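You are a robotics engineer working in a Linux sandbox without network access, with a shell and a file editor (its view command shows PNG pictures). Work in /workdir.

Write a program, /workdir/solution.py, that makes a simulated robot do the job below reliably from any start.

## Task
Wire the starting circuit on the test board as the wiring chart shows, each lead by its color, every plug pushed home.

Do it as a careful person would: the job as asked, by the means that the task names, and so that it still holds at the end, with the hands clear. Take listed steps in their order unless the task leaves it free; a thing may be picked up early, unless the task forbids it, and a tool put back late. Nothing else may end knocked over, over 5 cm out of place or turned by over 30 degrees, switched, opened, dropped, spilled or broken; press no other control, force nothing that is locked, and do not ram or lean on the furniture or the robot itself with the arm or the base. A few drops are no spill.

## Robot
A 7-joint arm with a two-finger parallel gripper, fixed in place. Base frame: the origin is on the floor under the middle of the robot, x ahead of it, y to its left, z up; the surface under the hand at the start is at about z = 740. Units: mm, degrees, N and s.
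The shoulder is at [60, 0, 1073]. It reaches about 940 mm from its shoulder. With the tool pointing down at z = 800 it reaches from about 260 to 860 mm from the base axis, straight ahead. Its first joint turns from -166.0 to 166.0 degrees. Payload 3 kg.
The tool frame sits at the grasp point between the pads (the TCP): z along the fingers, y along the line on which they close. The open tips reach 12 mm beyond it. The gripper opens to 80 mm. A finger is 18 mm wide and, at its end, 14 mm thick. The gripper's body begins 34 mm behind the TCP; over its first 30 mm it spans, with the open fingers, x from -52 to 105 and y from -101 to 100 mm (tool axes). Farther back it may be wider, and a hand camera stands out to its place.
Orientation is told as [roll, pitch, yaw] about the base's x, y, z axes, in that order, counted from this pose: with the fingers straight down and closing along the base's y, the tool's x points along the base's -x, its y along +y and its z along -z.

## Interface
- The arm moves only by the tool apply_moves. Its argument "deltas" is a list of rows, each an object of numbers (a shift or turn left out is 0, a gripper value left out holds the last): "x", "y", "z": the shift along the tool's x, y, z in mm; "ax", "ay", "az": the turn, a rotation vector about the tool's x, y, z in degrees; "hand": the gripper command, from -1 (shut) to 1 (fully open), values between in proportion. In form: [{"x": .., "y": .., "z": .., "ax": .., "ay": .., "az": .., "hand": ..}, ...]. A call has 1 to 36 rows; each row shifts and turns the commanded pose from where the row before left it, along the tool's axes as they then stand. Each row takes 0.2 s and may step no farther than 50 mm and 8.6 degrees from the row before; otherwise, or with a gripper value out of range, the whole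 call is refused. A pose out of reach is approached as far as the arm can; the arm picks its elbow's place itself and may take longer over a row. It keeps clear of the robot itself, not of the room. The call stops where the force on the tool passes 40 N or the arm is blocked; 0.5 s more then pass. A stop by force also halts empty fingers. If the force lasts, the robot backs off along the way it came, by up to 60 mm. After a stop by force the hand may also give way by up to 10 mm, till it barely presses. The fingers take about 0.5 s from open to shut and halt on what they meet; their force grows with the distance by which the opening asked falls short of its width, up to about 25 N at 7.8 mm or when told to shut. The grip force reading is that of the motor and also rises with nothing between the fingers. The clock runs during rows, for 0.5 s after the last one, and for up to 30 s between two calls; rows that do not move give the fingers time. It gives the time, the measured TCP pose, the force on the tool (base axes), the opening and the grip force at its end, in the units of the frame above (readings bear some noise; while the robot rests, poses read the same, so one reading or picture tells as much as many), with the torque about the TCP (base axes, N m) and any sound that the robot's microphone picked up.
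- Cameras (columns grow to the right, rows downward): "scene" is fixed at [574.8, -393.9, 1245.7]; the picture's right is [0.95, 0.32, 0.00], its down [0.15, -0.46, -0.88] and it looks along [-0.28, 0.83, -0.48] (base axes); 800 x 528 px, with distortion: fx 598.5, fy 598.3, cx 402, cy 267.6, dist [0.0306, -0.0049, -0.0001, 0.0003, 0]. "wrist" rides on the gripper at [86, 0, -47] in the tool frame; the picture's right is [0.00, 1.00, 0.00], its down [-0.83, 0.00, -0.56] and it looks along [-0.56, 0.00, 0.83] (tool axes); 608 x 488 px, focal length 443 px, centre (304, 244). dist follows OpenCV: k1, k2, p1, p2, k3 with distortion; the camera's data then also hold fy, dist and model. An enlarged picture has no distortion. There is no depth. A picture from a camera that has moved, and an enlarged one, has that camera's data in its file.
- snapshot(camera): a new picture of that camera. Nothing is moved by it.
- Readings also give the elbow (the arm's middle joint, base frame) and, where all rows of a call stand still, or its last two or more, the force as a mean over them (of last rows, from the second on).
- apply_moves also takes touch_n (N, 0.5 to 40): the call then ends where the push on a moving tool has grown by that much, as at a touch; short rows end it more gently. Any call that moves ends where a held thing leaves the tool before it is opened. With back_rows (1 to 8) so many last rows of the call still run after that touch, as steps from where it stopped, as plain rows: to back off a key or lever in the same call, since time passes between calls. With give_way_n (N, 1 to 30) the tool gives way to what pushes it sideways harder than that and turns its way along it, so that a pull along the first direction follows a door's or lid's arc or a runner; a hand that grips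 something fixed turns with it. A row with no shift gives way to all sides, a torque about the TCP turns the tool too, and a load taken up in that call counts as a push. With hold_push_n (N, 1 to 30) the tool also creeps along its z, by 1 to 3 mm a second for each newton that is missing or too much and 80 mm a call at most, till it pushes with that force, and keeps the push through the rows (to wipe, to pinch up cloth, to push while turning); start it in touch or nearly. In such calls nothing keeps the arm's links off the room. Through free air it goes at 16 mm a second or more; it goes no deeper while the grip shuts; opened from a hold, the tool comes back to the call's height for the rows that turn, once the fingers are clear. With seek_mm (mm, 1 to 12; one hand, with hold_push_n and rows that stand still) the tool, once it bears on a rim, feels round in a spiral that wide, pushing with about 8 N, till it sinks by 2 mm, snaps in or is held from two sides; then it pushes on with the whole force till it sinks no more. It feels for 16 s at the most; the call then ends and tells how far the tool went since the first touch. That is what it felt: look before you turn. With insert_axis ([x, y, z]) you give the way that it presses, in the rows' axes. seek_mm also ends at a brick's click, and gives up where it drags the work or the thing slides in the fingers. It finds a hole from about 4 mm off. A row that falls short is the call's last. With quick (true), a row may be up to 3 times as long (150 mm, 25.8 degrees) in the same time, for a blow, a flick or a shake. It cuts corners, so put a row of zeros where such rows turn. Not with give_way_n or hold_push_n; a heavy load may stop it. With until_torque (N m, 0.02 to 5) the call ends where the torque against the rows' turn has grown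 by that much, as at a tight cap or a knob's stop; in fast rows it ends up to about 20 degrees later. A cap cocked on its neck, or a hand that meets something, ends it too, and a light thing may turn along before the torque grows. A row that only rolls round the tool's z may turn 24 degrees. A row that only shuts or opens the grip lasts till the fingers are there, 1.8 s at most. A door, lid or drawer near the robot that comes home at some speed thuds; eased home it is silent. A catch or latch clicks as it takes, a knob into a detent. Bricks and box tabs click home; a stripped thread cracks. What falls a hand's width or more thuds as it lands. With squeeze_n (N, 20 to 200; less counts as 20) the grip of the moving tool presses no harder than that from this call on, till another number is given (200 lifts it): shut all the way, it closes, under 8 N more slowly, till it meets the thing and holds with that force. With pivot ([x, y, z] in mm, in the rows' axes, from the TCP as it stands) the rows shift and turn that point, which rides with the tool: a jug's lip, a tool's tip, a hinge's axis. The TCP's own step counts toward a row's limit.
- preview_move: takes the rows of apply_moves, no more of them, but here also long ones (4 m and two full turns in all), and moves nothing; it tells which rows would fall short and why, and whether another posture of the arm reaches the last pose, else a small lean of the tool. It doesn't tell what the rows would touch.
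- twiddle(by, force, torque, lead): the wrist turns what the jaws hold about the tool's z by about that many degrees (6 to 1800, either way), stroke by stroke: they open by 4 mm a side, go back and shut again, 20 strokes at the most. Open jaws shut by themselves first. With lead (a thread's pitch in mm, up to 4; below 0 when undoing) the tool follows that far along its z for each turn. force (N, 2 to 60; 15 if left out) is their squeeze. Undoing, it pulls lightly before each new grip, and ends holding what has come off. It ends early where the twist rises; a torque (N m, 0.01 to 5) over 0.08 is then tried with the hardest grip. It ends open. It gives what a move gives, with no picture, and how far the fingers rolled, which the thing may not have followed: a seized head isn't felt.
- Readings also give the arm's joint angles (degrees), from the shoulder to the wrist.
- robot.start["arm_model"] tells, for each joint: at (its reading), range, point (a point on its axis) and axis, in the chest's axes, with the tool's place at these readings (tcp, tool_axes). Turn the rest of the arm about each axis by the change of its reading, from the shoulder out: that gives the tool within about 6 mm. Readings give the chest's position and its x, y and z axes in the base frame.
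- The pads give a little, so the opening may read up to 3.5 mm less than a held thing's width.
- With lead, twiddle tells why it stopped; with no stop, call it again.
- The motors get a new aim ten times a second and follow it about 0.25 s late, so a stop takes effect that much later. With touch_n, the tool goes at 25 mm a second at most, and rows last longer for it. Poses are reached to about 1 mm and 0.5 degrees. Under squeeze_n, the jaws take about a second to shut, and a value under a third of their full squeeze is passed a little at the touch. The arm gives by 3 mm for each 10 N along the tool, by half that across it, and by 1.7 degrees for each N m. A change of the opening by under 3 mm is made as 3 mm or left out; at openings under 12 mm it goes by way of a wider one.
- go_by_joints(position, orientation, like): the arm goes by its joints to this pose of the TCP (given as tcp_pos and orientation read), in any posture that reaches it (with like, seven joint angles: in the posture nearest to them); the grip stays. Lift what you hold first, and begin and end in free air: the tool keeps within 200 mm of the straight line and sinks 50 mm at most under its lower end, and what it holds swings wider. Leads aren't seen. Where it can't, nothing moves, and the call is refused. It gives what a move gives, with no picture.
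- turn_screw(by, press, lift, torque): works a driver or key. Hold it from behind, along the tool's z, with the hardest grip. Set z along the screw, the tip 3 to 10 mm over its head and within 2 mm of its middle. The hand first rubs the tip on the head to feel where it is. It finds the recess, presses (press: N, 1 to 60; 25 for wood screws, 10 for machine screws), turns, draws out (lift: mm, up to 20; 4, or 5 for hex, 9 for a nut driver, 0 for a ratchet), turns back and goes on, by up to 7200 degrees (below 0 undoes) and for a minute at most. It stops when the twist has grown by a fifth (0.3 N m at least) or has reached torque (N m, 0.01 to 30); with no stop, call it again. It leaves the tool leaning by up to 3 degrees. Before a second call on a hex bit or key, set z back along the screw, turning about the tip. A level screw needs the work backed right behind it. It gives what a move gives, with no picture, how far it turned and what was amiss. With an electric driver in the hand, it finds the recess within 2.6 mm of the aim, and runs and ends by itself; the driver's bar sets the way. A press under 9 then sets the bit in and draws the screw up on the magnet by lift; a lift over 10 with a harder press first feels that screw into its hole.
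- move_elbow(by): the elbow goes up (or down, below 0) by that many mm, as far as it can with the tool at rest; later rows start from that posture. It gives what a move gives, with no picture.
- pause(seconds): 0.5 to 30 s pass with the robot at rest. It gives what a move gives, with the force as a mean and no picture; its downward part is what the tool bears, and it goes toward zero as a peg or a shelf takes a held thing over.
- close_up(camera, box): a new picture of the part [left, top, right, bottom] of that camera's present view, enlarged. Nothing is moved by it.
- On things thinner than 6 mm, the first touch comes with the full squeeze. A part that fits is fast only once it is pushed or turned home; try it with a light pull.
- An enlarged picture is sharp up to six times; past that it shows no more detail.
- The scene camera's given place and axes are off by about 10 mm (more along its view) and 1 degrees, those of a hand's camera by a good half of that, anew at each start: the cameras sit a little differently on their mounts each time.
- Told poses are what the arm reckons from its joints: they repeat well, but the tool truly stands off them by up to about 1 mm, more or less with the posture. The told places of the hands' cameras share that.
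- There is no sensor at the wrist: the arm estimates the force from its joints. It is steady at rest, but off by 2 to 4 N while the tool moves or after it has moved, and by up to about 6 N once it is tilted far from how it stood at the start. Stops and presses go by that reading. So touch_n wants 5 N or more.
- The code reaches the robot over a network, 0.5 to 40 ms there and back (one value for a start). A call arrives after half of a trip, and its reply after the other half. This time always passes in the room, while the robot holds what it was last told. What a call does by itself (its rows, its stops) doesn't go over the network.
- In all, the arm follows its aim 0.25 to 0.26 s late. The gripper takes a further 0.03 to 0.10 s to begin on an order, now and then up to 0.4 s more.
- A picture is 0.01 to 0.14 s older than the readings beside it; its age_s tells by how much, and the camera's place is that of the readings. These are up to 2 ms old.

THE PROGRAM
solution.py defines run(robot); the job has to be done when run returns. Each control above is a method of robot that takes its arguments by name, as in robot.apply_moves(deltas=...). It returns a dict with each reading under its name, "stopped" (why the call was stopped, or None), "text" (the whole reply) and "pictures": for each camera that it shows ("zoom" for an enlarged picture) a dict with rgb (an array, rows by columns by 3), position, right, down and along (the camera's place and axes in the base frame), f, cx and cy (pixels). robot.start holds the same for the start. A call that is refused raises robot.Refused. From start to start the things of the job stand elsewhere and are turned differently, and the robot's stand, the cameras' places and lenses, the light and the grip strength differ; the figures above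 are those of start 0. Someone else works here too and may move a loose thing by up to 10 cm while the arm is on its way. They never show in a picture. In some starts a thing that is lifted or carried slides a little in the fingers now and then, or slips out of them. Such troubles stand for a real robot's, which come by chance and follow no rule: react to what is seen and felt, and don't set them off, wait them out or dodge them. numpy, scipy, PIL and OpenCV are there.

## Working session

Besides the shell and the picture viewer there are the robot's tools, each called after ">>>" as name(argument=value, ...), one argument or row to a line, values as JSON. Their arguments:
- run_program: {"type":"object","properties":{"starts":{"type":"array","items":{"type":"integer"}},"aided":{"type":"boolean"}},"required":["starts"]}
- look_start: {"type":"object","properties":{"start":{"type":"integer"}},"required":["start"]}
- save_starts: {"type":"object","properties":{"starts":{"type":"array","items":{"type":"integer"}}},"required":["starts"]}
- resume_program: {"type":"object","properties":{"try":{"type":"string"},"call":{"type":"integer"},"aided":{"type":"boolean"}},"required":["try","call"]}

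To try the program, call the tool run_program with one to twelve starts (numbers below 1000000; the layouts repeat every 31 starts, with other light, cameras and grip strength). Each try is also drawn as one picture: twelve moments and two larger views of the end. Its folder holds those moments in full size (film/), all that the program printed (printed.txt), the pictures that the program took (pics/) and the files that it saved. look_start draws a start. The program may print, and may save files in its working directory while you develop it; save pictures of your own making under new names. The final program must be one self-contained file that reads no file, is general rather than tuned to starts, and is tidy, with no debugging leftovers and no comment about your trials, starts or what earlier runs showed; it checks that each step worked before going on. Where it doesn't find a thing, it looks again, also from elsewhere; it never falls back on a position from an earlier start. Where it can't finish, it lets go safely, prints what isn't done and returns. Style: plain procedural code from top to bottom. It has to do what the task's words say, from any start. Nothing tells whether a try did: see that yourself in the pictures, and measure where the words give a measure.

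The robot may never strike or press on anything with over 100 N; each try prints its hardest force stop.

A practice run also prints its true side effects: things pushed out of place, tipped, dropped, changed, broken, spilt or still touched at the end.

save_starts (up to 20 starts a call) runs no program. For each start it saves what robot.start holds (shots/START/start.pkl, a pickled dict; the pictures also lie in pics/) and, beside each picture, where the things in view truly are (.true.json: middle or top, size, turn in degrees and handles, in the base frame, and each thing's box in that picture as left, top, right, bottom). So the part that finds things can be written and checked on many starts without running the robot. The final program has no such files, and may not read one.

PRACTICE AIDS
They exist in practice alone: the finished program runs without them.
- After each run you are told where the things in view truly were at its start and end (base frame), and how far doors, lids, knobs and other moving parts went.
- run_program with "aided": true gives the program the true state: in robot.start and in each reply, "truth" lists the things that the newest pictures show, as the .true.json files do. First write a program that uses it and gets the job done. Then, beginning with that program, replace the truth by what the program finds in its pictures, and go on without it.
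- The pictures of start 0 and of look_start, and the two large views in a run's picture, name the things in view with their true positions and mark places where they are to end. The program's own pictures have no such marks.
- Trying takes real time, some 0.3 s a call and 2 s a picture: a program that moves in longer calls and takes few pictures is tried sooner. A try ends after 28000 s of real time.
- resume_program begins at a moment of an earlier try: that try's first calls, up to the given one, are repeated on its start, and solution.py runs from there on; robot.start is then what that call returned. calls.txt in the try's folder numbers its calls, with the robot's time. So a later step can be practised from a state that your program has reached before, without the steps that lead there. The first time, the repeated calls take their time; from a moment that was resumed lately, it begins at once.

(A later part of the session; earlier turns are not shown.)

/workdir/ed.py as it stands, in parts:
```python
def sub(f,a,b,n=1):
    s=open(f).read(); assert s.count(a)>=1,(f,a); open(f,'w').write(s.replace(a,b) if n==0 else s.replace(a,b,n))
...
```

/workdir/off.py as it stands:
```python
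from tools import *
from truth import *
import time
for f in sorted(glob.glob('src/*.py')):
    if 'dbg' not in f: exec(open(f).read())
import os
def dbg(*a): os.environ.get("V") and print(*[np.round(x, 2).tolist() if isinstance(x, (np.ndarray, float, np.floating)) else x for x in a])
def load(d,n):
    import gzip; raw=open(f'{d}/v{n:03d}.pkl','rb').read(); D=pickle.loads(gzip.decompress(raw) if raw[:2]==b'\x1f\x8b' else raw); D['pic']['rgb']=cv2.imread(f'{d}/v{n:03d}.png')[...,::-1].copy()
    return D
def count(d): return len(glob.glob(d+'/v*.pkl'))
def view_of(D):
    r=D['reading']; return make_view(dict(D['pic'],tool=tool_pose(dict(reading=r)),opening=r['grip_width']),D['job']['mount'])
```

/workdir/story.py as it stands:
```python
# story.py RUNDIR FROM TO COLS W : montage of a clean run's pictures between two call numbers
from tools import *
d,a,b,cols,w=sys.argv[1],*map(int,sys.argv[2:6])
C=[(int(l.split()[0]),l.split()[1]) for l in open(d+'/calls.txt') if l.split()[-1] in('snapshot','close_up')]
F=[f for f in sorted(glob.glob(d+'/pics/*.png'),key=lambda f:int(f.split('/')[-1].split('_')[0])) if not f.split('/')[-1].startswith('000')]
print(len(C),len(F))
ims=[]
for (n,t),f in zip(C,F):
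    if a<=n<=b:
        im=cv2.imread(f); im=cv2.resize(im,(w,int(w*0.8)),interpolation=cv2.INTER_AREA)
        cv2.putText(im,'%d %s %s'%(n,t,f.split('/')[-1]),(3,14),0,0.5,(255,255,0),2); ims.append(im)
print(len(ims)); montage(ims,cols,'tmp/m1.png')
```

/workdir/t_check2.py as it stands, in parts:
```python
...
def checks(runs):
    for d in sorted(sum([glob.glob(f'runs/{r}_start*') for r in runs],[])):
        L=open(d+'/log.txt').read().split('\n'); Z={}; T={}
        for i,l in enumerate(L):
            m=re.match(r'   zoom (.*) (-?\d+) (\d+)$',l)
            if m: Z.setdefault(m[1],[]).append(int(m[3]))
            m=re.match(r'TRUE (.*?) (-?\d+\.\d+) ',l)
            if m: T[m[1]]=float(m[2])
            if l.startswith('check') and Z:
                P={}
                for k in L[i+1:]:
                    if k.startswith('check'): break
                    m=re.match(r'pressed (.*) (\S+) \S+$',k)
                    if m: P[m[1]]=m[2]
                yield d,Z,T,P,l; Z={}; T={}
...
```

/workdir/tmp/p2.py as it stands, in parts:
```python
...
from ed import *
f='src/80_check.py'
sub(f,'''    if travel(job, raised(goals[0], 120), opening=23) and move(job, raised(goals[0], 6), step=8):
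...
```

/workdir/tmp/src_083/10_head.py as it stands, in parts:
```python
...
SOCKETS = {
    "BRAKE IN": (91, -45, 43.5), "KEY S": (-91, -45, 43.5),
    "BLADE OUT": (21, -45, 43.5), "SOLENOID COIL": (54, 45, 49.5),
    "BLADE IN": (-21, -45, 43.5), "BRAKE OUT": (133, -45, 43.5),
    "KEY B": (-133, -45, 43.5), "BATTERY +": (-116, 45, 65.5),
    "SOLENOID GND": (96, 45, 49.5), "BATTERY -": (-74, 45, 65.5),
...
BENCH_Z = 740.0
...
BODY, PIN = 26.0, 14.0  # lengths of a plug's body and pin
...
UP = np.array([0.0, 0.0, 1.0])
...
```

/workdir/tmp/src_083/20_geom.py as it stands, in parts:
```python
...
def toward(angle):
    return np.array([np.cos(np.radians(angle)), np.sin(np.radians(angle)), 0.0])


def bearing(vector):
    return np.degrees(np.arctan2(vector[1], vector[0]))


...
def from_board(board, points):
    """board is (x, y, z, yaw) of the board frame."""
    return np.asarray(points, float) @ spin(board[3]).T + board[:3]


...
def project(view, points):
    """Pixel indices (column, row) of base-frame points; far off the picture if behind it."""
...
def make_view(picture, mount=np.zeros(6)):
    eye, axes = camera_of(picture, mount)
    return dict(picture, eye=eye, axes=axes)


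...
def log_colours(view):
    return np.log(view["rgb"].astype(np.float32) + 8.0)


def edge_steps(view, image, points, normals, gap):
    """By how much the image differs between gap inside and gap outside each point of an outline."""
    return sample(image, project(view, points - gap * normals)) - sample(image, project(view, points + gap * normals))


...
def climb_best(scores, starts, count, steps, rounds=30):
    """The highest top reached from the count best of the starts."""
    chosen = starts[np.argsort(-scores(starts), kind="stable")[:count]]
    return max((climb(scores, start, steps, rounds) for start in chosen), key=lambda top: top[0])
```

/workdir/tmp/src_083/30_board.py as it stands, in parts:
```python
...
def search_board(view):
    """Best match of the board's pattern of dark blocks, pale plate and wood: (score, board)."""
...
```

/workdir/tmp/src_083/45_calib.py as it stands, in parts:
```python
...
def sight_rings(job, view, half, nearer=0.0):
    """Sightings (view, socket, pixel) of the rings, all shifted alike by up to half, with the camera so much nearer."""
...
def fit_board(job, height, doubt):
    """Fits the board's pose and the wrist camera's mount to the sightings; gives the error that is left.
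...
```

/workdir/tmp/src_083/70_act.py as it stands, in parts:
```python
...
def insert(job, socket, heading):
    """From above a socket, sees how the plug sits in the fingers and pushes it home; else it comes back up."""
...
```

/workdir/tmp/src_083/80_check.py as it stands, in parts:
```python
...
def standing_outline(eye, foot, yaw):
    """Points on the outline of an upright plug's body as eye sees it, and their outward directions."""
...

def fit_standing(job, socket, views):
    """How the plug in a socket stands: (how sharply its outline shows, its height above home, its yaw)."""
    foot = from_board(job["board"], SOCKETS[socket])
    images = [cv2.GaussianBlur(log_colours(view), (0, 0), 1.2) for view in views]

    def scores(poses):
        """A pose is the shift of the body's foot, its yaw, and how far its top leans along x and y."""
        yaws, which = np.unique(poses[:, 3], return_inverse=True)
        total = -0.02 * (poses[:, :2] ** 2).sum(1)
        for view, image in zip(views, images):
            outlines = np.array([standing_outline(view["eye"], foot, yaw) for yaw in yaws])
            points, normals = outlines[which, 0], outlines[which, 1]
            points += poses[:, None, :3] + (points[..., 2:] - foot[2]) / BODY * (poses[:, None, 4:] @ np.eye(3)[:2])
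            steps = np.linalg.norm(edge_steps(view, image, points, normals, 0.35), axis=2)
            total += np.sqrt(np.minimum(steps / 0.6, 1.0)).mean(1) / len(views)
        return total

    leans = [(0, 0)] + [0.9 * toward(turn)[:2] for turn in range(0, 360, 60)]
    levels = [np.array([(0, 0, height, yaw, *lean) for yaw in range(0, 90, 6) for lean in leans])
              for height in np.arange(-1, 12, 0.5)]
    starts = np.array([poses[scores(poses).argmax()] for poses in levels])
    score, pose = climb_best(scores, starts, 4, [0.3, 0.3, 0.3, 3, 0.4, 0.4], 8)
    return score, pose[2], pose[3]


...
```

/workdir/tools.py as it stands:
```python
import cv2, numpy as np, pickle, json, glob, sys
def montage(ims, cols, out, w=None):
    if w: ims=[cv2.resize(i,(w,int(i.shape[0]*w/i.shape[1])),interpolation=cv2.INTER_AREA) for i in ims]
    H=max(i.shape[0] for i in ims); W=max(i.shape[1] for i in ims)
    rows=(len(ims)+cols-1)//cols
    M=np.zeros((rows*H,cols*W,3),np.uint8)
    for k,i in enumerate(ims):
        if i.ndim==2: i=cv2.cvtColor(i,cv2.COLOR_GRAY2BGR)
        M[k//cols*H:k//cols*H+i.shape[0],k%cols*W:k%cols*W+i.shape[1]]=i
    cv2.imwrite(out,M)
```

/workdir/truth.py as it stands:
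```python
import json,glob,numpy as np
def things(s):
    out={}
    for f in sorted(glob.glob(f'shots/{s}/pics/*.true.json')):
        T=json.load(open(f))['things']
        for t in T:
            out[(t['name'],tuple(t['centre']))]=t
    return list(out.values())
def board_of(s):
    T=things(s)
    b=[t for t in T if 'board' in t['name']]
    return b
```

```bash
cd /workdir && python story.py runs/084_start131 495 585 6 300; ls runs/084_start131/film; for d in runs/0[4-8]*; do [ -f $d/log.txt ] && echo -n "$(basename $d):$(grep -c '^check' $d/log.txt) "; done; df -h . | tail -1; nproc
```

```text
126 126
8
00_0s.png
01_35s.png
02_60s.png
03_96s.png
04_155s.png
05_215s.png
06_309s.png
07_397s.png
08_562s.png
09_795s.png
10_884s.png
11_1021s.png
040_start23:0 040_start26:0 040_start28:0 041_start32:3 042_start62:2 042_start63:2 042_start64:1 042_start65:1 042_start66:2 042_start67:1 042_start68:1 042_start69:1 042_start70:3 042_start71:1 044_start72:1 044_start75:1 048_start26:0 049_start28:0 050_start54:0 052_start72:0 053_start72:0 054_start72:0 055_start72:6 056_start26:3 057_start72:0 058_start72:4 059_start15:3 060_start62:1 060_start63:1 060_start64:2 060_start65:1 060_start66:1 060_start67:1 061_start62:3 062_start82:3 062_start83:1 062_start84:1 062_start85:2 062_start86:1 062_start87:1 062_start88:1 062_start89:1 062_start90:1 062_start91:1 062_start92:1 063_start100:1 063_start101:2 063_start102:2 063_start103:1 063_start88:1 063_start93:1 063_start94:1 063_start95:1 063_start96:1 063_start97:1 063_start98:1 063_start99:1 069_start116:1 069_start117:1 069_start118:2 069_start119:1 069_start120:1 069_start121:3 069_start122:1 069_start123:1 069_start133:3 069_start139:1 069_start141:3 069_start146:7 070_start146:7 071_start146:0 072_start146:4 073_start146:0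 074_start146:3 075_start72:4 076_start26:3 077_start15:3 078_start15:3 079_start72:4 080_start146:4 081_start146:5 082_start72:3 083_start146:3 /dev/vda        252G   23G   59G  29% /
2
```

View /workdir/tmp/m1.png

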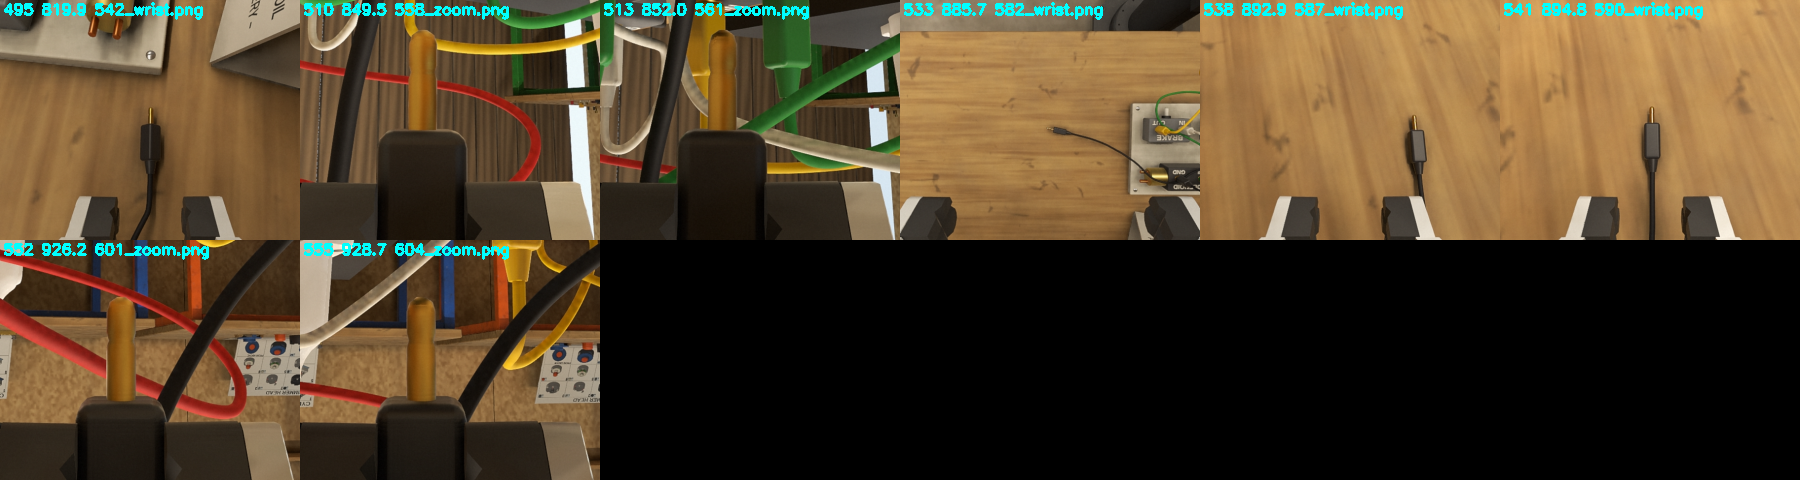

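```bash
cd /workdir && cat > clean.py <<'E'
# clean.py: job and check views rebuilt from a clean run's pictures
from off import *
def pics(d):
    F=sorted(glob.glob(d+'/pics/*.png'),key=lambda f:int(f.split('/')[-1].split('_')[0]))
    return [f for f in F if not f.split('/')[-1].startswith('000') and 'scene' not in f]
def pic(f):
    p=json.load(open(f[:-4]+'.json')); p['rgb']=cv2.imread(f)[...,::-1].copy(); return p
def recal(d):
    F=pics(d); job=dict(mount=np.zeros(6),sightings=[])
    job['board']=search_board(make_view(pic(F[0])))[1]; views=[]
    for f in F[1:8]:
        views.append(make_view(pic(f),job['mount']))
        job['sightings']+=max([sight_rings(job,views[-1],30,n) for n in (0,-12,12,-24,24,-36,36)],key=len)
        fit_board(job,BENCH_Z,3)
    job["sightings"]=[s for v in views for s in sight_rings(job,v,2)]
    job['err']=fit_board(job,BENCH_Z,10); del job['sightings']
    return job
def rounds(d,job):
    """check rounds: list of {socket:[files]}"""
    F=pics(d); out=[]; cur=None; nw=0
    for i,f in enumerate(F):
        if 'wrist' in f:
            isview=len(F)>i+4 and all('zoom' in g for g in F[i+1:i+4])
            if not isview: cur=None
            elif cur is None or nw>=5: cur={}; out.append(cur); nw=1
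            else: nw+=1
        elif cur is not None:
            p=json.load(open(f[:-4]+'.json')); v=make_view(p,job['mount'])
            name=min(SOCKETS,key=lambda n:np.linalg.norm(project(v,from_board(job['board'],SOCKETS[n])+18*UP)-[304,244]))
            cur.setdefault(name,[]).append(f)
    return out
if __name__=='__main__':
    d=sys.argv[1]; job=recal(d); print(job); pickle.dump(job,open('tmp/job131.pkl','wb'))
    for R in rounds(d,job):
        for name,fs in R.items():
            print(name,len(fs),np.round(fit_standing(job,name,[make_view(pic(f),job['mount']) for f in fs]),2))
E
python clean.py runs/084_start131
```

```text
{'mount': array([ 0.16639466,  2.27054615,  7.04194259,  0.11674346, -0.16661671,
        0.121966  ]), 'board': array([ 461.44476547, -109.93312067,  739.82060788,  -90.03624098]), 'err': np.float64(0.11188031235173504)}
BRAKE IN 5 [ 0.79  0.55 21.  ]
KEY S 5 [ 0.81  0.5  43.5 ]
BLADE OUT 5 [ 0.88  0.56 12.75]
SOLENOID COIL 5 [ 0.86  0.56 29.62]
BRAKE OUT 5 [ 0.87  0.7  48.38]
BLADE IN 5 [ 0.87  0.26 86.62]
BATTERY + 5 [ 0.87  0.39 84.75]
SOLENOID GND 5 [ 0.67 -0.5  27.75]
BATTERY - 5 [ 0.8   0.1  14.25]
KEY B 4 [ 0.84  0.18 19.5 ]
```

```bash
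cd /workdir && cat > t_stand.py <<'E'
from clean import *
d='runs/084_start131'; job=pickle.load(open('tmp/job131.pkl','rb')); R=rounds(d,job)[0]
ims=[]
for name in ('SOLENOID GND','BATTERY -'):
    foot=from_board(job['board'],SOCKETS[name]); views=[make_view(pic(f),job['mount']) for f in R[name]]
    images=[cv2.GaussianBlur(log_colours(v),(0,0),1.2) for v in views]
    prof=[]
    for h in np.arange(-1,12,.5):
        best=(0,0)
        for yaw in range(0,90,6):
            t=0
            for v,im in zip(views,images):
                p,n=standing_outline(v['eye'],foot+h*UP,yaw)
                t+=np.sqrt(np.minimum(np.linalg.norm(edge_steps(v,im,p,n,.35),axis=1)/.6,1)).mean()/len(views)
            best=max(best,(t,yaw))
        prof.append((h,round(best[0],2),best[1]))
    print(name,[(float(a),float(b),c) for a,b,c in prof])
    for v in views:
        im=v['rgb'][...,::-1].copy(); im=(255*(im/255.)**0.6).astype(np.uint8)
        for h,yaw,c in ((-.5,28,(255,0,255)),(7.3,10,(0,255,0))) if 'GND' in name else ((0.1,14,(0,255,0)),):
            for q in project(v,standing_outline(v['eye'],foot+h*UP,yaw)[0]): cv2.circle(im,tuple(np.rint(q).astype(int)),2,c,-1)
        ims.append(im[:,120:488])
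montage(ims,5,'tmp/m1.png')
E
python t_stand.py
```

```text
SOLENOID GND [(-1.0, 0.5899999737739563, 36), (-0.5, 0.5899999737739563, 36), (0.0, 0.5899999737739563, 42), (0.5, 0.5600000023841858, 36), (1.0, 0.5699999928474426, 42), (1.5, 0.550000011920929, 42), (2.0, 0.550000011920929, 72), (2.5, 0.550000011920929, 72), (3.0, 0.550000011920929, 66), (3.5, 0.5400000214576721, 42), (4.0, 0.5400000214576721, 60), (4.5, 0.5299999713897705, 60), (5.0, 0.5299999713897705, 72), (5.5, 0.5199999809265137, 42), (6.0, 0.5299999713897705, 6), (6.5, 0.5299999713897705, 60), (7.0, 0.5400000214576721, 60), (7.5, 0.5199999809265137, 12), (8.0, 0.5199999809265137, 12), (8.5, 0.5, 54), (9.0, 0.5099999904632568, 60), (9.5, 0.49000000953674316, 60), (10.0, 0.47999998927116394, 60), (10.5, 0.4699999988079071, 42), (11.0, 0.46000000834465027, 60), (11.5, 0.46000000834465027, 60)]
BATTERY - [(-1.0, 0.7099999785423279, 12), (-0.5, 0.7400000095367432, 12), (0.0, 0.7599999904632568, 12), (0.5, 0.75, 12), (1.0, 0.6899999976158142, 18), (1.5, 0.6299999952316284, 12), (2.0, 0.5600000023841858, 18), (2.5, 0.550000011920929, 12), (3.0, 0.550000011920929, 12), (3.5, 0.5400000214576721, 12), (4.0, 0.5299999713897705, 18), (4.5, 0.5199999809265137, 12), (5.0, 0.5199999809265137, 12), (5.5, 0.5199999809265137, 12), (6.0, 0.5199999809265137, 12), (6.5, 0.5099999904632568, 12), (7.0, 0.5, 12), (7.5, 0.5, 12), (8.0, 0.49000000953674316, 12), (8.5, 0.49000000953674316, 12), (9.0, 0.47999998927116394, 12), (9.5, 0.47999998927116394, 12), (10.0, 0.4699999988079071, 12), (10.5, 0.46000000834465027, 12), (11.0, 0.44999998807907104, 12), (11.5, 0.4300000071525574, 12)]
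```

View /workdir/tmp/m1.png

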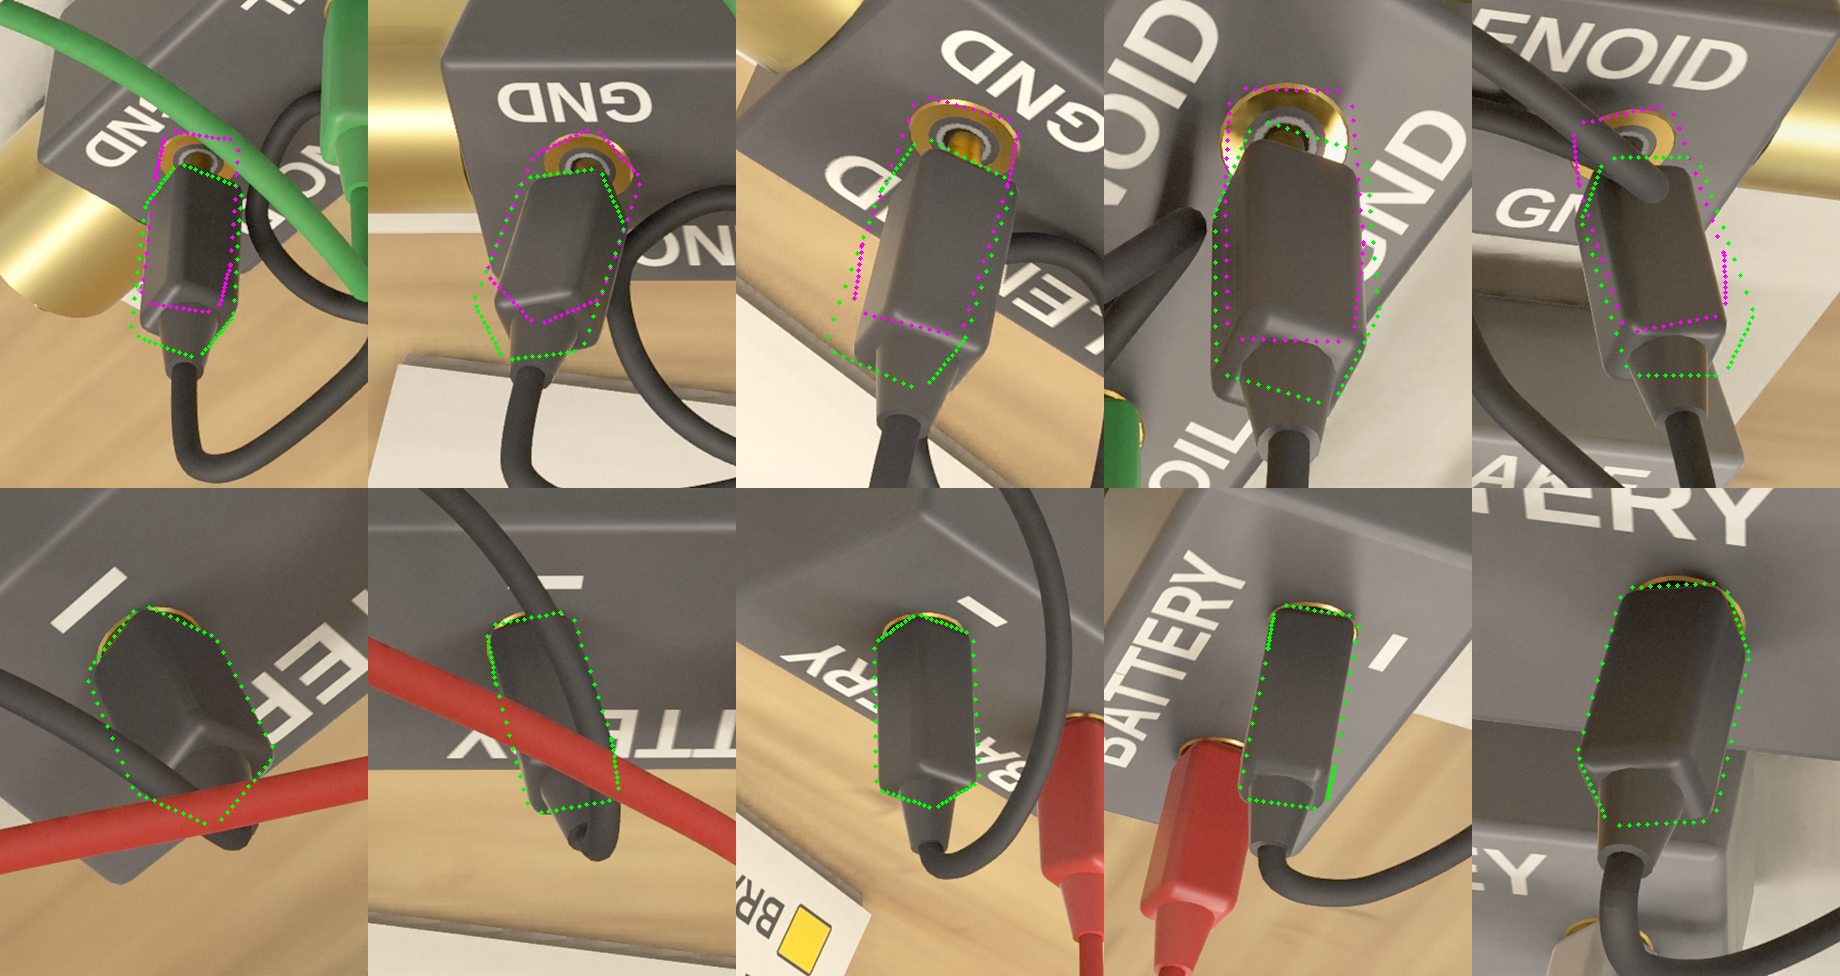

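```bash
cd /workdir && cat > t_stand2.py <<'E'
from clean import *
import re
from multiprocessing import Pool
def checks(d):
    L=open(d+'/log.txt').read().split('\n'); Z={}; T={}
    for i,l in enumerate(L):
        m=re.match(r'   zoom (.*) (-?\d+) (\d+)$',l)
        if m: Z.setdefault(m[1],[]).append(int(m[3]))
        m=re.match(r'TRUE (.*?) (-?\d+\.\d+) ',l)
        if m: T[m[1]]=float(m[2])
        if l.startswith('check') and Z:
            old=eval(l[l.index('{'):])
            for n in Z: yield d,n,Z[n],T.get(n),old[n]
            Z={}; T={}
def bare(job,name,views):
    foot=from_board(job['board'],SOCKETS[name]); out=[]
    for v in views:
        im=cv2.GaussianBlur(log_colours(v),(0,0),1.2)
        h=bearing(v['eye']-foot)
        n=np.array([toward(h+a) for a in range(-50,51,10)])
        p=foot+np.array([r*n for r in (1.5,2,2.5,3,3.5,4)])
        out.append(np.minimum(np.linalg.norm(edge_steps(v,im,p,n,.35),axis=2),.6).mean())
    return out
def f(c):
    cv2.setNumThreads(1)
    Ds=[load(c[0],n) for n in c[2]]
    return bare(Ds[0]['job'],c[1],[view_of(D) for D in Ds])
if __name__=='__main__':
    d='runs/084_start131'; job=pickle.load(open('tmp/job131.pkl','rb')); R=rounds(d,job)[0]
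    for name in R: print(name,np.round(bare(job,name,[make_view(pic(f),job['mount']) for f in R[name]]),2))
    C=[c for d in sorted(glob.glob('runs/06[0-9]_*')+glob.glob('runs/05[5-9]_*')+glob.glob('runs/042_*')) if os.path.exists(d+'/log.txt') for c in checks(d)]
    print(len(C))
    with Pool(2) as p: B=p.map(f,C)
    pickle.dump((C,B),open('tmp/bare.pkl','wb'))
    H=np.array([float(c[4].split()[1]) for c in C]); S=np.array([float(c[4].split()[0]) for c in C]); M=np.array([np.median(b) for b in B])
    print('home',np.percentile(M[(H<1)],[5,50,90,99,100]).round(3)); print('scores',np.percentile(S[H<1],[0,1,2,5,10,50]))
    for c,b,m,h,s in zip(C,B,M,H,S):
        if h>1.2 or m>.13 or s<.72: print(c[0][5:],c[1],c[3],c[4],'%.2f'%m,np.round(b,2))
E
time python t_stand2.py
```

```text
BRAKE IN [0.02 0.03 0.01 0.05 0.08]
KEY S [0.01 0.01 0.12 0.11 0.12]
BLADE OUT [0.11 0.03 0.05 0.11 0.14]
SOLENOID COIL [0.06 0.04 0.06 0.11 0.07]
BRAKE OUT [0.28 0.2  0.05 0.05 0.17]
BLADE IN [0.11 0.07 0.14 0.13 0.08]
BATTERY + [0.03 0.07 0.14 0.14 0.08]
SOLENOID GND [0.55 0.52 0.53 0.54 0.33]
BATTERY - [0.04 0.08 0.07 0.1  0.07]
KEY B [0.03 0.06 0.12 0.07]
934
home [0.039 0.071 0.136 0.206 0.407]
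scores [0.49 0.69 0.7  0.72 0.75 0.81]
042_start62 KEY S None 0.70 -0.0 0.07 [0.01 0.05 0.07 0.07 0.16]
042_start62 SOLENOID COIL None 0.82 0.4 0.14 [0.18 0.05 0.14 0.19 0.05]
042_start62 BRAKE OUT None 0.84 2.8 0.30 [0.22 0.38 0.11 0.3  0.38]
042_start62 KEY S None 0.66 -0.3 0.06 [0.01 0.06 0.11 0.04 0.16]
042_start62 SOLENOID COIL None 0.78 0.9 0.16 [0.26 0.09 0.36 0.16 0.05]
042_start62 BATTERY + None 0.80 -0.2 0.14 [0.14 0.18 0.2  0.12 0.05]
042_start62 BATTERY - None 0.77 -0.0 0.13 [0.15 0.13 0.2  0.05 0.05]
042_start63 KEY S None 0.78 2.8 0.12 [0.05 0.12 0.46 0.41 0.11]
042_start64 BRAKE IN None 0.69 0.3 0.06 [0.21 0.06 0.01 0.04 0.1 ]
042_start64 KEY S None 0.69 0.1 0.19 [0.29 0.03 0.36 0.19 0.14]
042_start64 BATTERY + None 0.80 0.0 0.16 [0.07 0.16 0.25 0.28 0.09]
042_start66 BRAKE IN None 0.71 0.6 0.09 [0.2  0.05 0.02 0.1  0.09]
042_start66 BLADE OUT None 0.74 1.7 0.27 [0.28 0.17 0.19 0.27 0.34]
042_start66 KEY S None 0.74 0.3 0.15 [0.23 0.02 0.08 0.2  0.15]
042_start67 BLADE IN None 0.83 -0.6 0.14 [0.25 0.18 0.09 0.14 0.08]
042_start70 BRAKE OUT None 0.82 6.8 0.46 [0.24 0.48 0.46 0.48 0.45]
042_start70 BRAKE OUT None 0.83 5.5 0.45 [0.46 0.44 0.32 0.49 0.45]
042_start70 KEY S None 0.77 0.2 0.14 [0.15 0.01 0.04 0.14 0.16]
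042_start71 KEY S None 0.69 0.3 0.10 [0.04 0.1  0.08 0.18 0.11]
055_start72 BLADE OUT None 0.80 2.1 0.25 [0.21 0.15 0.39 0.25 0.31]
055_start72 BLADE IN None 0.82 -0.3 0.24 [0.27 0.05 0.05 0.24 0.29]
055_start72 BLADE OUT None 0.77 2.7 0.28 [0.28 0.19 0.36 0.41 0.28]
055_start72 BLADE OUT None 0.73 2.9 0.29 [0.29 0.25 0.23 0.38 0.35]
055_start72 BLADE IN None 0.82 0.0 0.15 [0.31 0.06 0.08 0.15 0.28]
055_start72 BLADE OUT None 0.76 2.4 0.28 [0.28 0.23 0.2  0.4  0.33]
055_start72 BLADE IN None 0.79 -0.1 0.16 [0.33 0.05 0.08 0.16 0.34]
055_start72 BLADE OUT None 0.78 2.9 0.25 [0.14 0.16 0.25 0.38 0.28]
055_start72 BLADE IN None 0.80 -0.0 0.17 [0.28 0.05 0.08 0.17 0.3 ]
055_start72 BLADE OUT None 0.80 2.8 0.25 [0.42 0.22 0.2  0.41 0.25]
055_start72 BLADE IN None 0.82 0.1 0.17 [0.27 0.06 0.06 0.17 0.29]
056_start26 BRAKE OUT None 0.85 1.6 0.14 [0.37 0.37 0.1  0.12 0.14]
056_start26 BRAKE OUT None 0.85 1.7 0.29 [0.42 0.33 0.08 0.29 0.21]
058_start72 BLADE OUT None 0.79 2.4 0.27 [0.21 0.14 0.37 0.28 0.27]
058_start72 BLADE IN None 0.81 -0.0 0.23 [0.23 0.04 0.06 0.23 0.29]
058_start72 BLADE OUT None 0.75 2.2 0.20 [0.2  0.12 0.41 0.31 0.2 ]
058_start72 BLADE OUT None 0.81 3.3 0.28 [0.17 0.28 0.35 0.36 0.28]
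058_start72 BLADE IN None 0.84 0.1 0.17 [0.19 0.05 0.08 0.17 0.21]
059_start15 BATTERY - None 0.72 2.2 0.22 [0.22 0.13 0.13 0.42 0.31]
059_start15 BATTERY - None 0.75 2.5 0.28 [0.24 0.13 0.28 0.35 0.35]
059_start15 BLADE IN None 0.81 0.4 0.30 [0.12 0.3  0.09 0.32 0.36]
060_start62 BLADE OUT None 0.78 0.3 0.17 [0.26 0.17 0.06 0.25 0.12]
060_start62 SOLENOID COIL None 0.80 0.1 0.15 [0.35 0.15 0.17 0.06 0.07]
060_start62 BRAKE OUT None 0.82 0.3 0.16 [0.17 0.28 0.11 0.05 0.16]
060_start62 BATTERY + None 0.78 -0.3 0.15 [0.15 0.27 0.27 0.14 0.06]
060_start62 BATTERY - None 0.77 -0.5 0.16 [0.2  0.16 0.23 0.06 0.06]
060_start64 BRAKE IN None 0.67 -0.2 0.05 [0.32 0.05 0.01 0.04 0.08]
060_start64 KEY S None 0.67 0.9 0.12 [0.21 0.04 0.21 0.12 0.11]
060_start64 BLADE IN None 0.80 -0.3 0.14 [0.14 0.13 0.14 0.15 0.09]
060_start65 BRAKE OUT None 0.86 0.6 0.15 [0.15 0.18 0.01 0.06 0.18]
061_start62 BRAKE OUT None 0.49 -0.3 0.41 [0.39 0.47 0.49 0.41 0.19]
061_start62 BLADE IN None 0.84 0.1 0.15 [0.14 0.23 0.15 0.2  0.11]
061_start62 BATTERY + None 0.81 -0.0 0.15 [0.09 0.19 0.27 0.15 0.06]
061_start62 BLADE OUT None 0.77 0.3 0.14 [0.26 0.29 0.07 0.14 0.07]
061_start62 SOLENOID COIL None 0.79 0.1 0.14 [0.31 0.14 0.18 0.08 0.08]
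061_start62 BLADE IN None 0.81 -0.6 0.18 [0.14 0.22 0.18 0.19 0.09]
061_start62 BATTERY + None 0.77 0.0 0.16 [0.12 0.24 0.28 0.16 0.06]
061_start62 BATTERY - None 0.76 -0.0 0.13 [0.17 0.13 0.2  0.08 0.05]
061_start62 BLADE OUT None 0.76 0.1 0.14 [0.26 0.28 0.06 0.14 0.06]
061_start62 BLADE IN None 0.82 0.5 0.18 [0.12 0.22 0.18 0.21 0.07]
061_start62 BATTERY + None 0.79 -0.1 0.15 [0.11 0.21 0.28 0.15 0.06]
062_start82 KEY S None 0.74 0.7 0.17 [0.18 0.08 0.23 0.17 0.14]
062_start82 BRAKE OUT None 0.89 2.6 0.28 [0.28 0.4  0.1  0.29 0.14]
062_start82 KEY S None 0.73 0.6 0.13 [0.15 0.08 0.24 0.1  0.13]
062_start82 BRAKE OUT None 0.88 3.2 0.21 [0.21 0.38 0.14 0.3  0.15]
062_start82 BRAKE IN None 0.74 0.3 0.15 [0.16 0.05 0.02 0.15 0.2 ]
062_start82 KEY S None 0.75 0.7 0.15 [0.28 0.08 0.19 0.15 0.12]
062_start82 BATTERY - None 0.80 0.3 0.14 [0.06 0.23 0.18 0.14 0.08]
062_start83 KEY S None 0.75 0.3 0.13 [0.01 0.01 0.16 0.13 0.15]
062_start83 BLADE IN None 0.84 0.6 0.13 [0.07 0.13 0.15 0.2  0.13]
062_start84 KEY S None 0.71 0.7 0.13 [0.04 0.1  0.22 0.17 0.13]
062_start84 SOLENOID COIL None 0.81 0.0 0.14 [0.32 0.15 0.13 0.06 0.14]
062_start84 BLADE OUT None 0.80 0.5 0.35 [0.11 0.51 0.35 0.36 0.14]
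062_start84 BATTERY + None 0.81 0.1 0.23 [0.23 0.26 0.27 0.18 0.06]
062_start84 BATTERY - None 0.72 -0.0 0.21 [0.11 0.22 0.21 0.21 0.07]
062_start85 BRAKE IN None 0.78 1.6 0.21 [0.26 0.21 0.05 0.18 0.38]
062_start85 KEY S None 0.76 1.8 0.34 [0.04 0.08 0.34 0.42 0.39]
062_start85 BLADE OUT None 0.82 0.7 0.13 [0.07 0.13 0.04 0.17 0.3 ]
062_start85 BRAKE IN None 0.78 0.4 0.16 [0.16 0.25 0.02 0.07 0.28]
062_start85 BLADE OUT None 0.83 0.8 0.16 [0.16 0.06 0.05 0.25 0.27]
062_start85 BLADE IN None 0.84 0.2 0.14 [0.11 0.15 0.2  0.14 0.14]
062_start86 BRAKE IN None 0.76 0.2 0.17 [0.17 0.22 0.01 0.04 0.18]
062_start88 KEY S None 0.70 0.0 0.07 [0.01 0.1  0.05 0.07 0.13]
062_start88 SOLENOID COIL None 0.78 0.9 0.14 [0.14 0.26 0.14 0.04 0.09]
062_start90 BRAKE IN None 0.76 0.7 0.14 [0.37 0.24 0.05 0.09 0.14]
062_start90 KEY S None 0.74 0.4 0.14 [0.05 0.02 0.16 0.14 0.17]
062_start90 SOLENOID COIL None 0.73 0.2 0.19 [0.19 0.1  0.21 0.15 0.23]
062_start90 SOLENOID GND None 0.80 0.3 0.14 [0.2  0.27 0.14 0.09 0.11]
062_start90 BATTERY - None 0.80 0.4 0.14 [0.13 0.14 0.24 0.15 0.09]
062_start91 KEY S None 0.69 -0.0 0.04 [0.01 0.03 0.04 0.2  0.13]
062_start91 BATTERY - None 0.83 0.3 0.13 [0.06 0.23 0.15 0.13 0.08]
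063_start100 SOLENOID COIL None 0.83 0.3 0.14 [0.17 0.14 0.15 0.04 0.09]
063_start101 KEY B None 0.84 2.2 0.30 [0.05 0.24 0.37 0.3  0.34]
063_start102 BLADE OUT None 0.82 2.0 0.19 [0.17 0.19 0.18 0.4  0.26]
063_start88 KEY S None 0.69 -0.6 0.06 [0.01 0.11 0.06 0.02 0.12]
063_start88 SOLENOID COIL None 0.79 0.9 0.16 [0.17 0.25 0.16 0.03 0.05]
063_start93 KEY S None 0.70 -0.1 0.13 [0.01 0.1  0.2  0.13 0.17]
063_start93 BLADE OUT None 0.86 0.2 0.17 [0.24 0.17 0.05 0.2  0.09]
063_start93 BLADE IN None 0.85 -0.2 0.15 [0.17 0.08 0.15 0.15 0.11]
063_start95 KEY S None 0.70 0.3 0.20 [0.23 0.01 0.25 0.11 0.2 ]
063_start95 BRAKE OUT None 0.80 -0.4 0.20 [0.24 0.2  0.06 0.05 0.34]
063_start96 KEY S None 0.73 0.4 0.18 [0.22 0.01 0.26 0.12 0.18]
063_start98 BLADE IN None 0.82 -0.2 0.14 [0.14 0.14 0.13 0.14 0.1 ]
063_start99 KEY S None 0.76 0.3 0.13 [0.19 0.01 0.03 0.13 0.16]
063_start99 BLADE IN None 0.85 0.1 0.13 [0.13 0.21 0.05 0.21 0.13]
069_start116 KEY S None 0.71 0.1 0.07 [0.01 0.04 0.07 0.12 0.07]
069_start116 BATTERY + None 0.85 0.1 0.17 [0.04 0.19 0.17 0.17 0.06]
069_start117 KEY S None 0.69 0.1 0.17 [0.01 0.24 0.18 0.13 0.17]
069_start118 BRAKE IN None 0.70 -0.8 0.05 [0.09 0.04 0.01 0.05 0.1 ]
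069_start118 KEY S None 0.65 -0.8 0.06 [0.01 0.02 0.06 0.36 0.13]
069_start118 BLADE IN None 0.82 -0.5 0.13 [0.13 0.08 0.06 0.19 0.17]
069_start118 KEY B None 0.71 0.5 0.17 [0.04 0.04 0.17 0.51 0.3 ]
069_start118 BATTERY + None 0.70 -1.2 0.10 [0.03 0.04 0.1  0.36 0.1 ]
069_start118 BATTERY - None 0.71 -0.6 0.09 [0.05 0.09 0.08 0.32 0.09]
069_start118 BRAKE IN None 0.66 -0.9 0.05 [0.07 0.04 0.01 0.05 0.11]
069_start118 KEY S None 0.69 -0.2 0.04 [0.01 0.02 0.04 0.38 0.15]
069_start118 SOLENOID COIL None 0.71 -0.8 0.06 [0.06 0.04 0.03 0.06 0.08]
069_start118 BLADE OUT None 0.78 -0.6 0.15 [0.21 0.06 0.06 0.15 0.2 ]
069_start118 BLADE IN None 0.78 0.6 0.17 [0.22 0.07 0.06 0.19 0.17]
069_start118 KEY B None 0.70 0.0 0.17 [0.04 0.04 0.17 0.5  0.32]
069_start118 SOLENOID GND None 0.71 -1.1 0.05 [0.06 0.05 0.04 0.05 0.07]
069_start118 BATTERY - None 0.69 -0.4 0.09 [0.06 0.09 0.08 0.41 0.09]
069_start119 BATTERY + None 0.81 -0.2 0.14 [0.05 0.14 0.18 0.22 0.05]
069_start121 KEY S None 0.75 0.9 0.15 [0.05 0.08 0.22 0.21 0.15]
069_start121 SOLENOID COIL None 0.77 0.4 0.16 [0.13 0.17 0.18 0.06 0.16]
069_start121 BLADE IN None 0.87 1.5 0.26 [0.23 0.22 0.26 0.34 0.35]
069_start121 BATTERY + None 0.85 0.1 0.14 [0.11 0.18 0.14 0.21 0.07]
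069_start121 BATTERY - None 0.75 0.3 0.15 [0.1  0.2  0.15 0.34 0.08]
069_start121 BRAKE IN None 0.81 0.9 0.19 [0.3  0.03 0.04 0.19 0.24]
069_start121 KEY S None 0.78 1.1 0.23 [0.28 0.03 0.3  0.23 0.18]
069_start121 BLADE IN None 0.88 0.2 0.14 [0.11 0.16 0.14 0.16 0.09]
069_start121 BATTERY - None 0.76 0.4 0.14 [0.14 0.04 0.37 0.32 0.12]
069_start121 BRAKE IN None 0.81 0.8 0.18 [0.18 0.04 0.03 0.19 0.22]
069_start121 KEY S None 0.78 0.7 0.16 [0.11 0.01 0.19 0.16 0.18]
069_start121 BATTERY - None 0.81 0.2 0.15 [0.11 0.15 0.24 0.17 0.12]
069_start122 BLADE OUT None 0.82 0.1 0.14 [0.17 0.18 0.06 0.14 0.07]
069_start122 BRAKE OUT None 0.83 0.5 0.16 [0.29 0.3  0.05 0.04 0.16]
069_start122 BATTERY + None 0.82 0.3 0.16 [0.21 0.38 0.16 0.08 0.06]
069_start122 SOLENOID GND None 0.75 -0.0 0.14 [0.37 0.18 0.14 0.05 0.07]
069_start122 BATTERY - None 0.76 0.1 0.14 [0.16 0.4  0.14 0.07 0.07]
069_start123 BLADE OUT None 0.82 0.2 0.15 [0.24 0.18 0.04 0.15 0.07]
069_start133 KEY S None 0.76 0.5 0.20 [0.03 0.2  0.29 0.22 0.14]
069_start133 BLADE IN None 0.80 1.8 0.38 [0.26 0.48 0.38 0.41 0.13]
069_start133 KEY B None 0.79 -0.4 0.13 [0.16 0.16 0.13 0.1  0.07]
069_start133 BATTERY + None 0.80 -0.2 0.17 [0.11 0.39 0.22 0.17 0.07]
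069_start133 KEY S None 0.75 0.5 0.15 [0.07 0.13 0.3  0.19 0.15]
069_start133 BLADE IN None 0.82 1.9 0.37 [0.22 0.5  0.37 0.26 0.39]
069_start133 KEY B None 0.79 -0.4 0.17 [0.17 0.09 0.26 0.17 0.06]
069_start133 BATTERY + None 0.83 0.1 0.14 [0.12 0.31 0.23 0.14 0.09]
069_start133 KEY S None 0.69 0.5 0.18 [0.07 0.2  0.28 0.18 0.16]
069_start133 BLADE IN None 0.79 0.1 0.21 [0.11 0.21 0.08 0.25 0.28]
069_start133 KEY B None 0.75 -0.5 0.16 [0.17 0.16 0.11 0.22 0.08]
069_start133 BATTERY + None 0.79 -0.0 0.13 [0.13 0.39 0.22 0.12 0.09]
069_start139 BLADE IN None 0.81 0.1 0.21 [0.07 0.29 0.05 0.33 0.21]
069_start141 BLADE OUT None 0.79 1.0 0.14 [0.3  0.06 0.2  0.04 0.14]
069_start141 KEY S None 0.69 -0.0 0.02 [0.02 0.01 0.02 0.05 0.19]
069_start141 BLADE OUT None 0.78 1.3 0.16 [0.16 0.1  0.08 0.17 0.21]
069_start146 KEY S None 0.71 0.9 0.15 [0.01 0.03 0.2  0.15 0.16]
069_start146 BRAKE OUT None 0.86 2.2 0.17 [0.17 0.32 0.14 0.1  0.44]
069_start146 BLADE IN None 0.89 2.2 0.29 [0.2  0.16 0.29 0.34 0.52]
069_start146 BRAKE OUT None 0.87 2.2 0.18 [0.18 0.28 0.17 0.15 0.43]
069_start146 KEY S None 0.71 0.9 0.06 [0.01 0.04 0.06 0.2  0.15]
069_start146 BRAKE OUT None 0.85 3.5 0.29 [0.27 0.42 0.16 0.29 0.46]
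069_start146 BLADE OUT None 0.87 0.2 0.13 [0.05 0.15 0.04 0.13 0.14]
069_start146 BRAKE OUT None 0.86 3.1 0.37 [0.46 0.37 0.16 0.35 0.46]
069_start146 BRAKE OUT None 0.87 2.9 0.38 [0.41 0.38 0.16 0.23 0.42]
069_start146 KEY S None 0.71 0.8 0.07 [0.01 0.06 0.07 0.22 0.15]
069_start146 BRAKE OUT None 0.87 2.5 0.30 [0.42 0.3  0.15 0.24 0.45]
069_start146 BRAKE OUT None 0.65 -0.3 0.39 [0.39 0.54 0.41 0.09 0.04]
real	0m24.948s
user	0m33.259s
sys	0m3.436s
```

```bash
cd /workdir && python - <<'E'
import sys; sys.path.insert(0,'.')
from ed import *
f='src/80_check.py'
sub(f,'''def fit_standing(job, socket, views):
    """How the plug in a socket stands: (how sharply its outline shows, its height above home, its yaw)."""
''','''def mouth_shows(view, image, foot):
    """Whether the edges of a socket's ring and hole show, which a plug that is home hides."""
    outward = np.array([toward(bearing(view["eye"] - foot) + turn) for turn in range(-50, 51, 10)])
    steps = edge_steps(view, image, foot + np.multiply.outer(np.arange(1.5, 4.1, 0.5), outward), outward, 0.35)
    return np.minimum(np.linalg.norm(steps, axis=2), 0.6).mean() > 0.3


def fit_standing(job, socket, views):
    """How the plug in a socket stands: (how surely that is seen, its height above home, its yaw)."""
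''')
sub(f,'''    leans = [(0, 0)] + [0.9 * toward(turn)[:2] for turn in range(0, 360, 60)]
    levels = [np.array([(0, 0, height, yaw, *lean) for yaw in range(0, 90, 6) for lean in leans])
              for height in np.arange(-1, 12, 0.5)]
    starts = np.array([poses[scores(poses).argmax()] for poses in levels])
    score, pose = climb_best(scores, starts, 4, [0.3, 0.3, 0.3, 3, 0.4, 0.4], 8)
    return score, pose[2], pose[3]
''','''    leans = [size * toward(turn)[:2] for size, gap in ((0, 360), (0.9, 60), (2.0, 30)) for turn in range(0, 360, gap)]
    levels = [np.array([(*(lean * height / BODY), height, yaw, *lean)
                        for yaw in range(0, 90, 6) for lean in (leans if height >= 3 else leans[:7])])
              for height in (*np.arange(-1, 3, 0.5), *range(3, 12))]
    starts = np.array([poses[scores(poses).argmax()] for poses in levels])
    score, pose = climb_best(scores, starts, 4, [0.3, 0.3, 0.3, 3, 0.4, 0.4], 8)
    bare = np.mean([mouth_shows(view, image, foot) for view, image in zip(views, images)]) > 0.5
    dbg("   standing", socket, score, pose, bare)  # DBG
    return 0.0 if bare and pose[2] < 1.5 else score, pose[2], pose[3]
''')
E
V=1 python clean.py runs/084_start131 | grep standing
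cat > t_stand3.py <<'E'
from t_stand2 import *
C,B=pickle.load(open('tmp/bare.pkl','rb'))
C=[c for c,b in zip(C,B) if float(c[4].split()[1])>1.2 or np.median(b)>.2 or float(c[4].split()[0])<.7]
def g(c):
    cv2.setNumThreads(1)
    Ds=[load(c[0],n) for n in c[2]]
    return fit_standing(Ds[0]['job'],c[1],[view_of(D) for D in Ds])
with Pool(2) as p: R=p.map(g,C)
print(' | '.join('%s %s %s>%.2f %.1f'%(c[0][5:].replace('_start','/'),c[1][-5:],c[4],r[0],r[1]) for c,r in zip(C,R)))
E
time python t_stand3.py
```

```text
   standing BRAKE IN 0.79 [0.04, 0.08, 0.55, 21.0, -0.05, 0.05] False
   standing KEY S 0.81 [0.04, -0.08, 0.5, 43.5, -0.2, 0.1] False
   standing BLADE OUT 0.88 [0.15, 0.04, 0.56, 12.75, -0.05, 0.25] False
   standing SOLENOID COIL 0.86 [0.11, 0.11, 0.56, 29.62, -0.05, -0.15] False
   standing BRAKE OUT 0.87 [0.12, 0.24, 0.69, 48.38, -0.1, 0.08] False
   standing BLADE IN 0.87 [0.22, 0.0, 0.26, 86.62, -0.1, 0.3] False
   standing BATTERY + 0.87 [0.17, 0.08, 0.39, 84.75, 0.35, -0.1] False
   standing SOLENOID GND 0.81 [-0.22, 0.99, 7.7, 11.25, -0.7, 1.7] True
   standing BATTERY - 0.8 [0.22, 0.15, 0.11, 14.25, 0.0, -0.05] False
   standing KEY B 0.84 [-0.11, 0.04, 0.18, 19.5, 0.15, 0.0] False
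042/62 E OUT 0.84 2.8>0.84 3.0 | 042/62 KEY S 0.66 -0.3>0.66 -0.3 | 042/63 KEY S 0.78 2.8>0.78 3.2 | 042/64 KE IN 0.69 0.3>0.69 0.6 | 042/64 KEY S 0.69 0.1>0.69 0.6 | 042/66 E OUT 0.74 1.7>0.74 1.9 | 042/70 E OUT 0.82 6.8>0.82 7.0 | 042/70 E OUT 0.83 5.5>0.83 5.9 | 042/71 KEY S 0.69 0.3>0.69 0.6 | 055/72 E OUT 0.80 2.1>0.80 2.5 | 055/72 DE IN 0.82 -0.3>0.82 0.0 | 055/72 E OUT 0.77 2.7>0.77 2.9 | 055/72 E OUT 0.73 2.9>0.73 3.1 | 055/72 E OUT 0.76 2.4>0.76 2.6 | 055/72 E OUT 0.78 2.9>0.78 2.9 | 055/72 E OUT 0.80 2.8>0.80 3.1 | 056/26 E OUT 0.85 1.6>0.85 1.9 | 056/26 E OUT 0.85 1.7>0.85 2.2 | 058/72 E OUT 0.79 2.4>0.79 2.5 | 058/72 DE IN 0.81 -0.0>0.81 0.1 | 058/72 E OUT 0.75 2.2>0.75 2.4 | 058/72 E OUT 0.81 3.3>0.81 3.4 | 059/15 ERY - 0.72 2.2>0.72 2.0 | 059/15 ERY - 0.75 2.5>0.75 2.5 | 059/15 DE IN 0.81 0.4>0.81 0.2 | 060/64 KE IN 0.67 -0.2>0.67 -0.4 | 060/64 KEY S 0.67 0.9>0.67 0.7 | 061/62 E OUT 0.49 -0.3>0.00 0.1 | 062/82 E OUT 0.89 2.6>0.89 3.0 | 062/82 E OUT 0.88 3.2>0.88 3.3 | 062/84 E OUT 0.80 0.5>0.00 0.9 | 062/84 ERY + 0.81 0.1>0.81 0.5 | 062/84 ERY - 0.72 -0.0>0.72 0.4 | 062/85 KE IN 0.78 1.6>0.78 1.9 | 062/85 KEY S 0.76 1.8>0.76 2.2 | 062/91 KEY S 0.69 -0.0>0.69 0.3 | 063/101 KEY B 0.84 2.2>0.84 2.5 | 063/102 E OUT 0.82 2.0>0.82 1.7 | 063/88 KEY S 0.69 -0.6>0.69 -0.6 | 063/95 E OUT 0.80 -0.4>0.80 -0.5 | 069/117 KEY S 0.69 0.1>0.69 0.4 | 069/118 KEY S 0.65 -0.8>0.65 -1.0 | 069/118 KE IN 0.66 -0.9>0.66 -1.1 | 069/118 KEY S 0.69 -0.2>0.69 -0.4 | 069/118 ERY - 0.69 -0.4>0.69 -0.7 | 069/121 DE IN 0.87 1.5>0.87 2.1 | 069/121 KEY S 0.78 1.1>0.78 1.7 | 069/133 DE IN 0.80 1.8>0.80 2.4 | 069/133 DE IN 0.82 1.9>0.82 2.5 | 069/133 KEY S 0.69 0.5>0.69 0.9 | 069/133 DE IN 0.79 0.1>0.79 0.4 | 069/139 DE IN 0.81 0.1>0.81 0.3 | 069/141 KEY S 0.69 -0.0>0.69 -0.1 | 069/141 E OUT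 0.78 1.3>0.78 1.2 | 069/146 E OUT 0.86 2.2>0.86 2.2 | 069/146 DE IN 0.89 2.2>0.89 2.3 | 069/146 E OUT 0.87 2.2>0.87 2.5 | 069/146 E OUT 0.85 3.5>0.85 3.6 | 069/146 E OUT 0.86 3.1>0.86 3.4 | 069/146 E OUT 0.87 2.9>0.87 3.2 | 069/146 E OUT 0.87 2.5>0.87 2.8 | 069/146 E OUT 0.65 -0.3>0.00 -0.8
real	0m38.919s
user	1m14.280s
sys	0m0.368s
```

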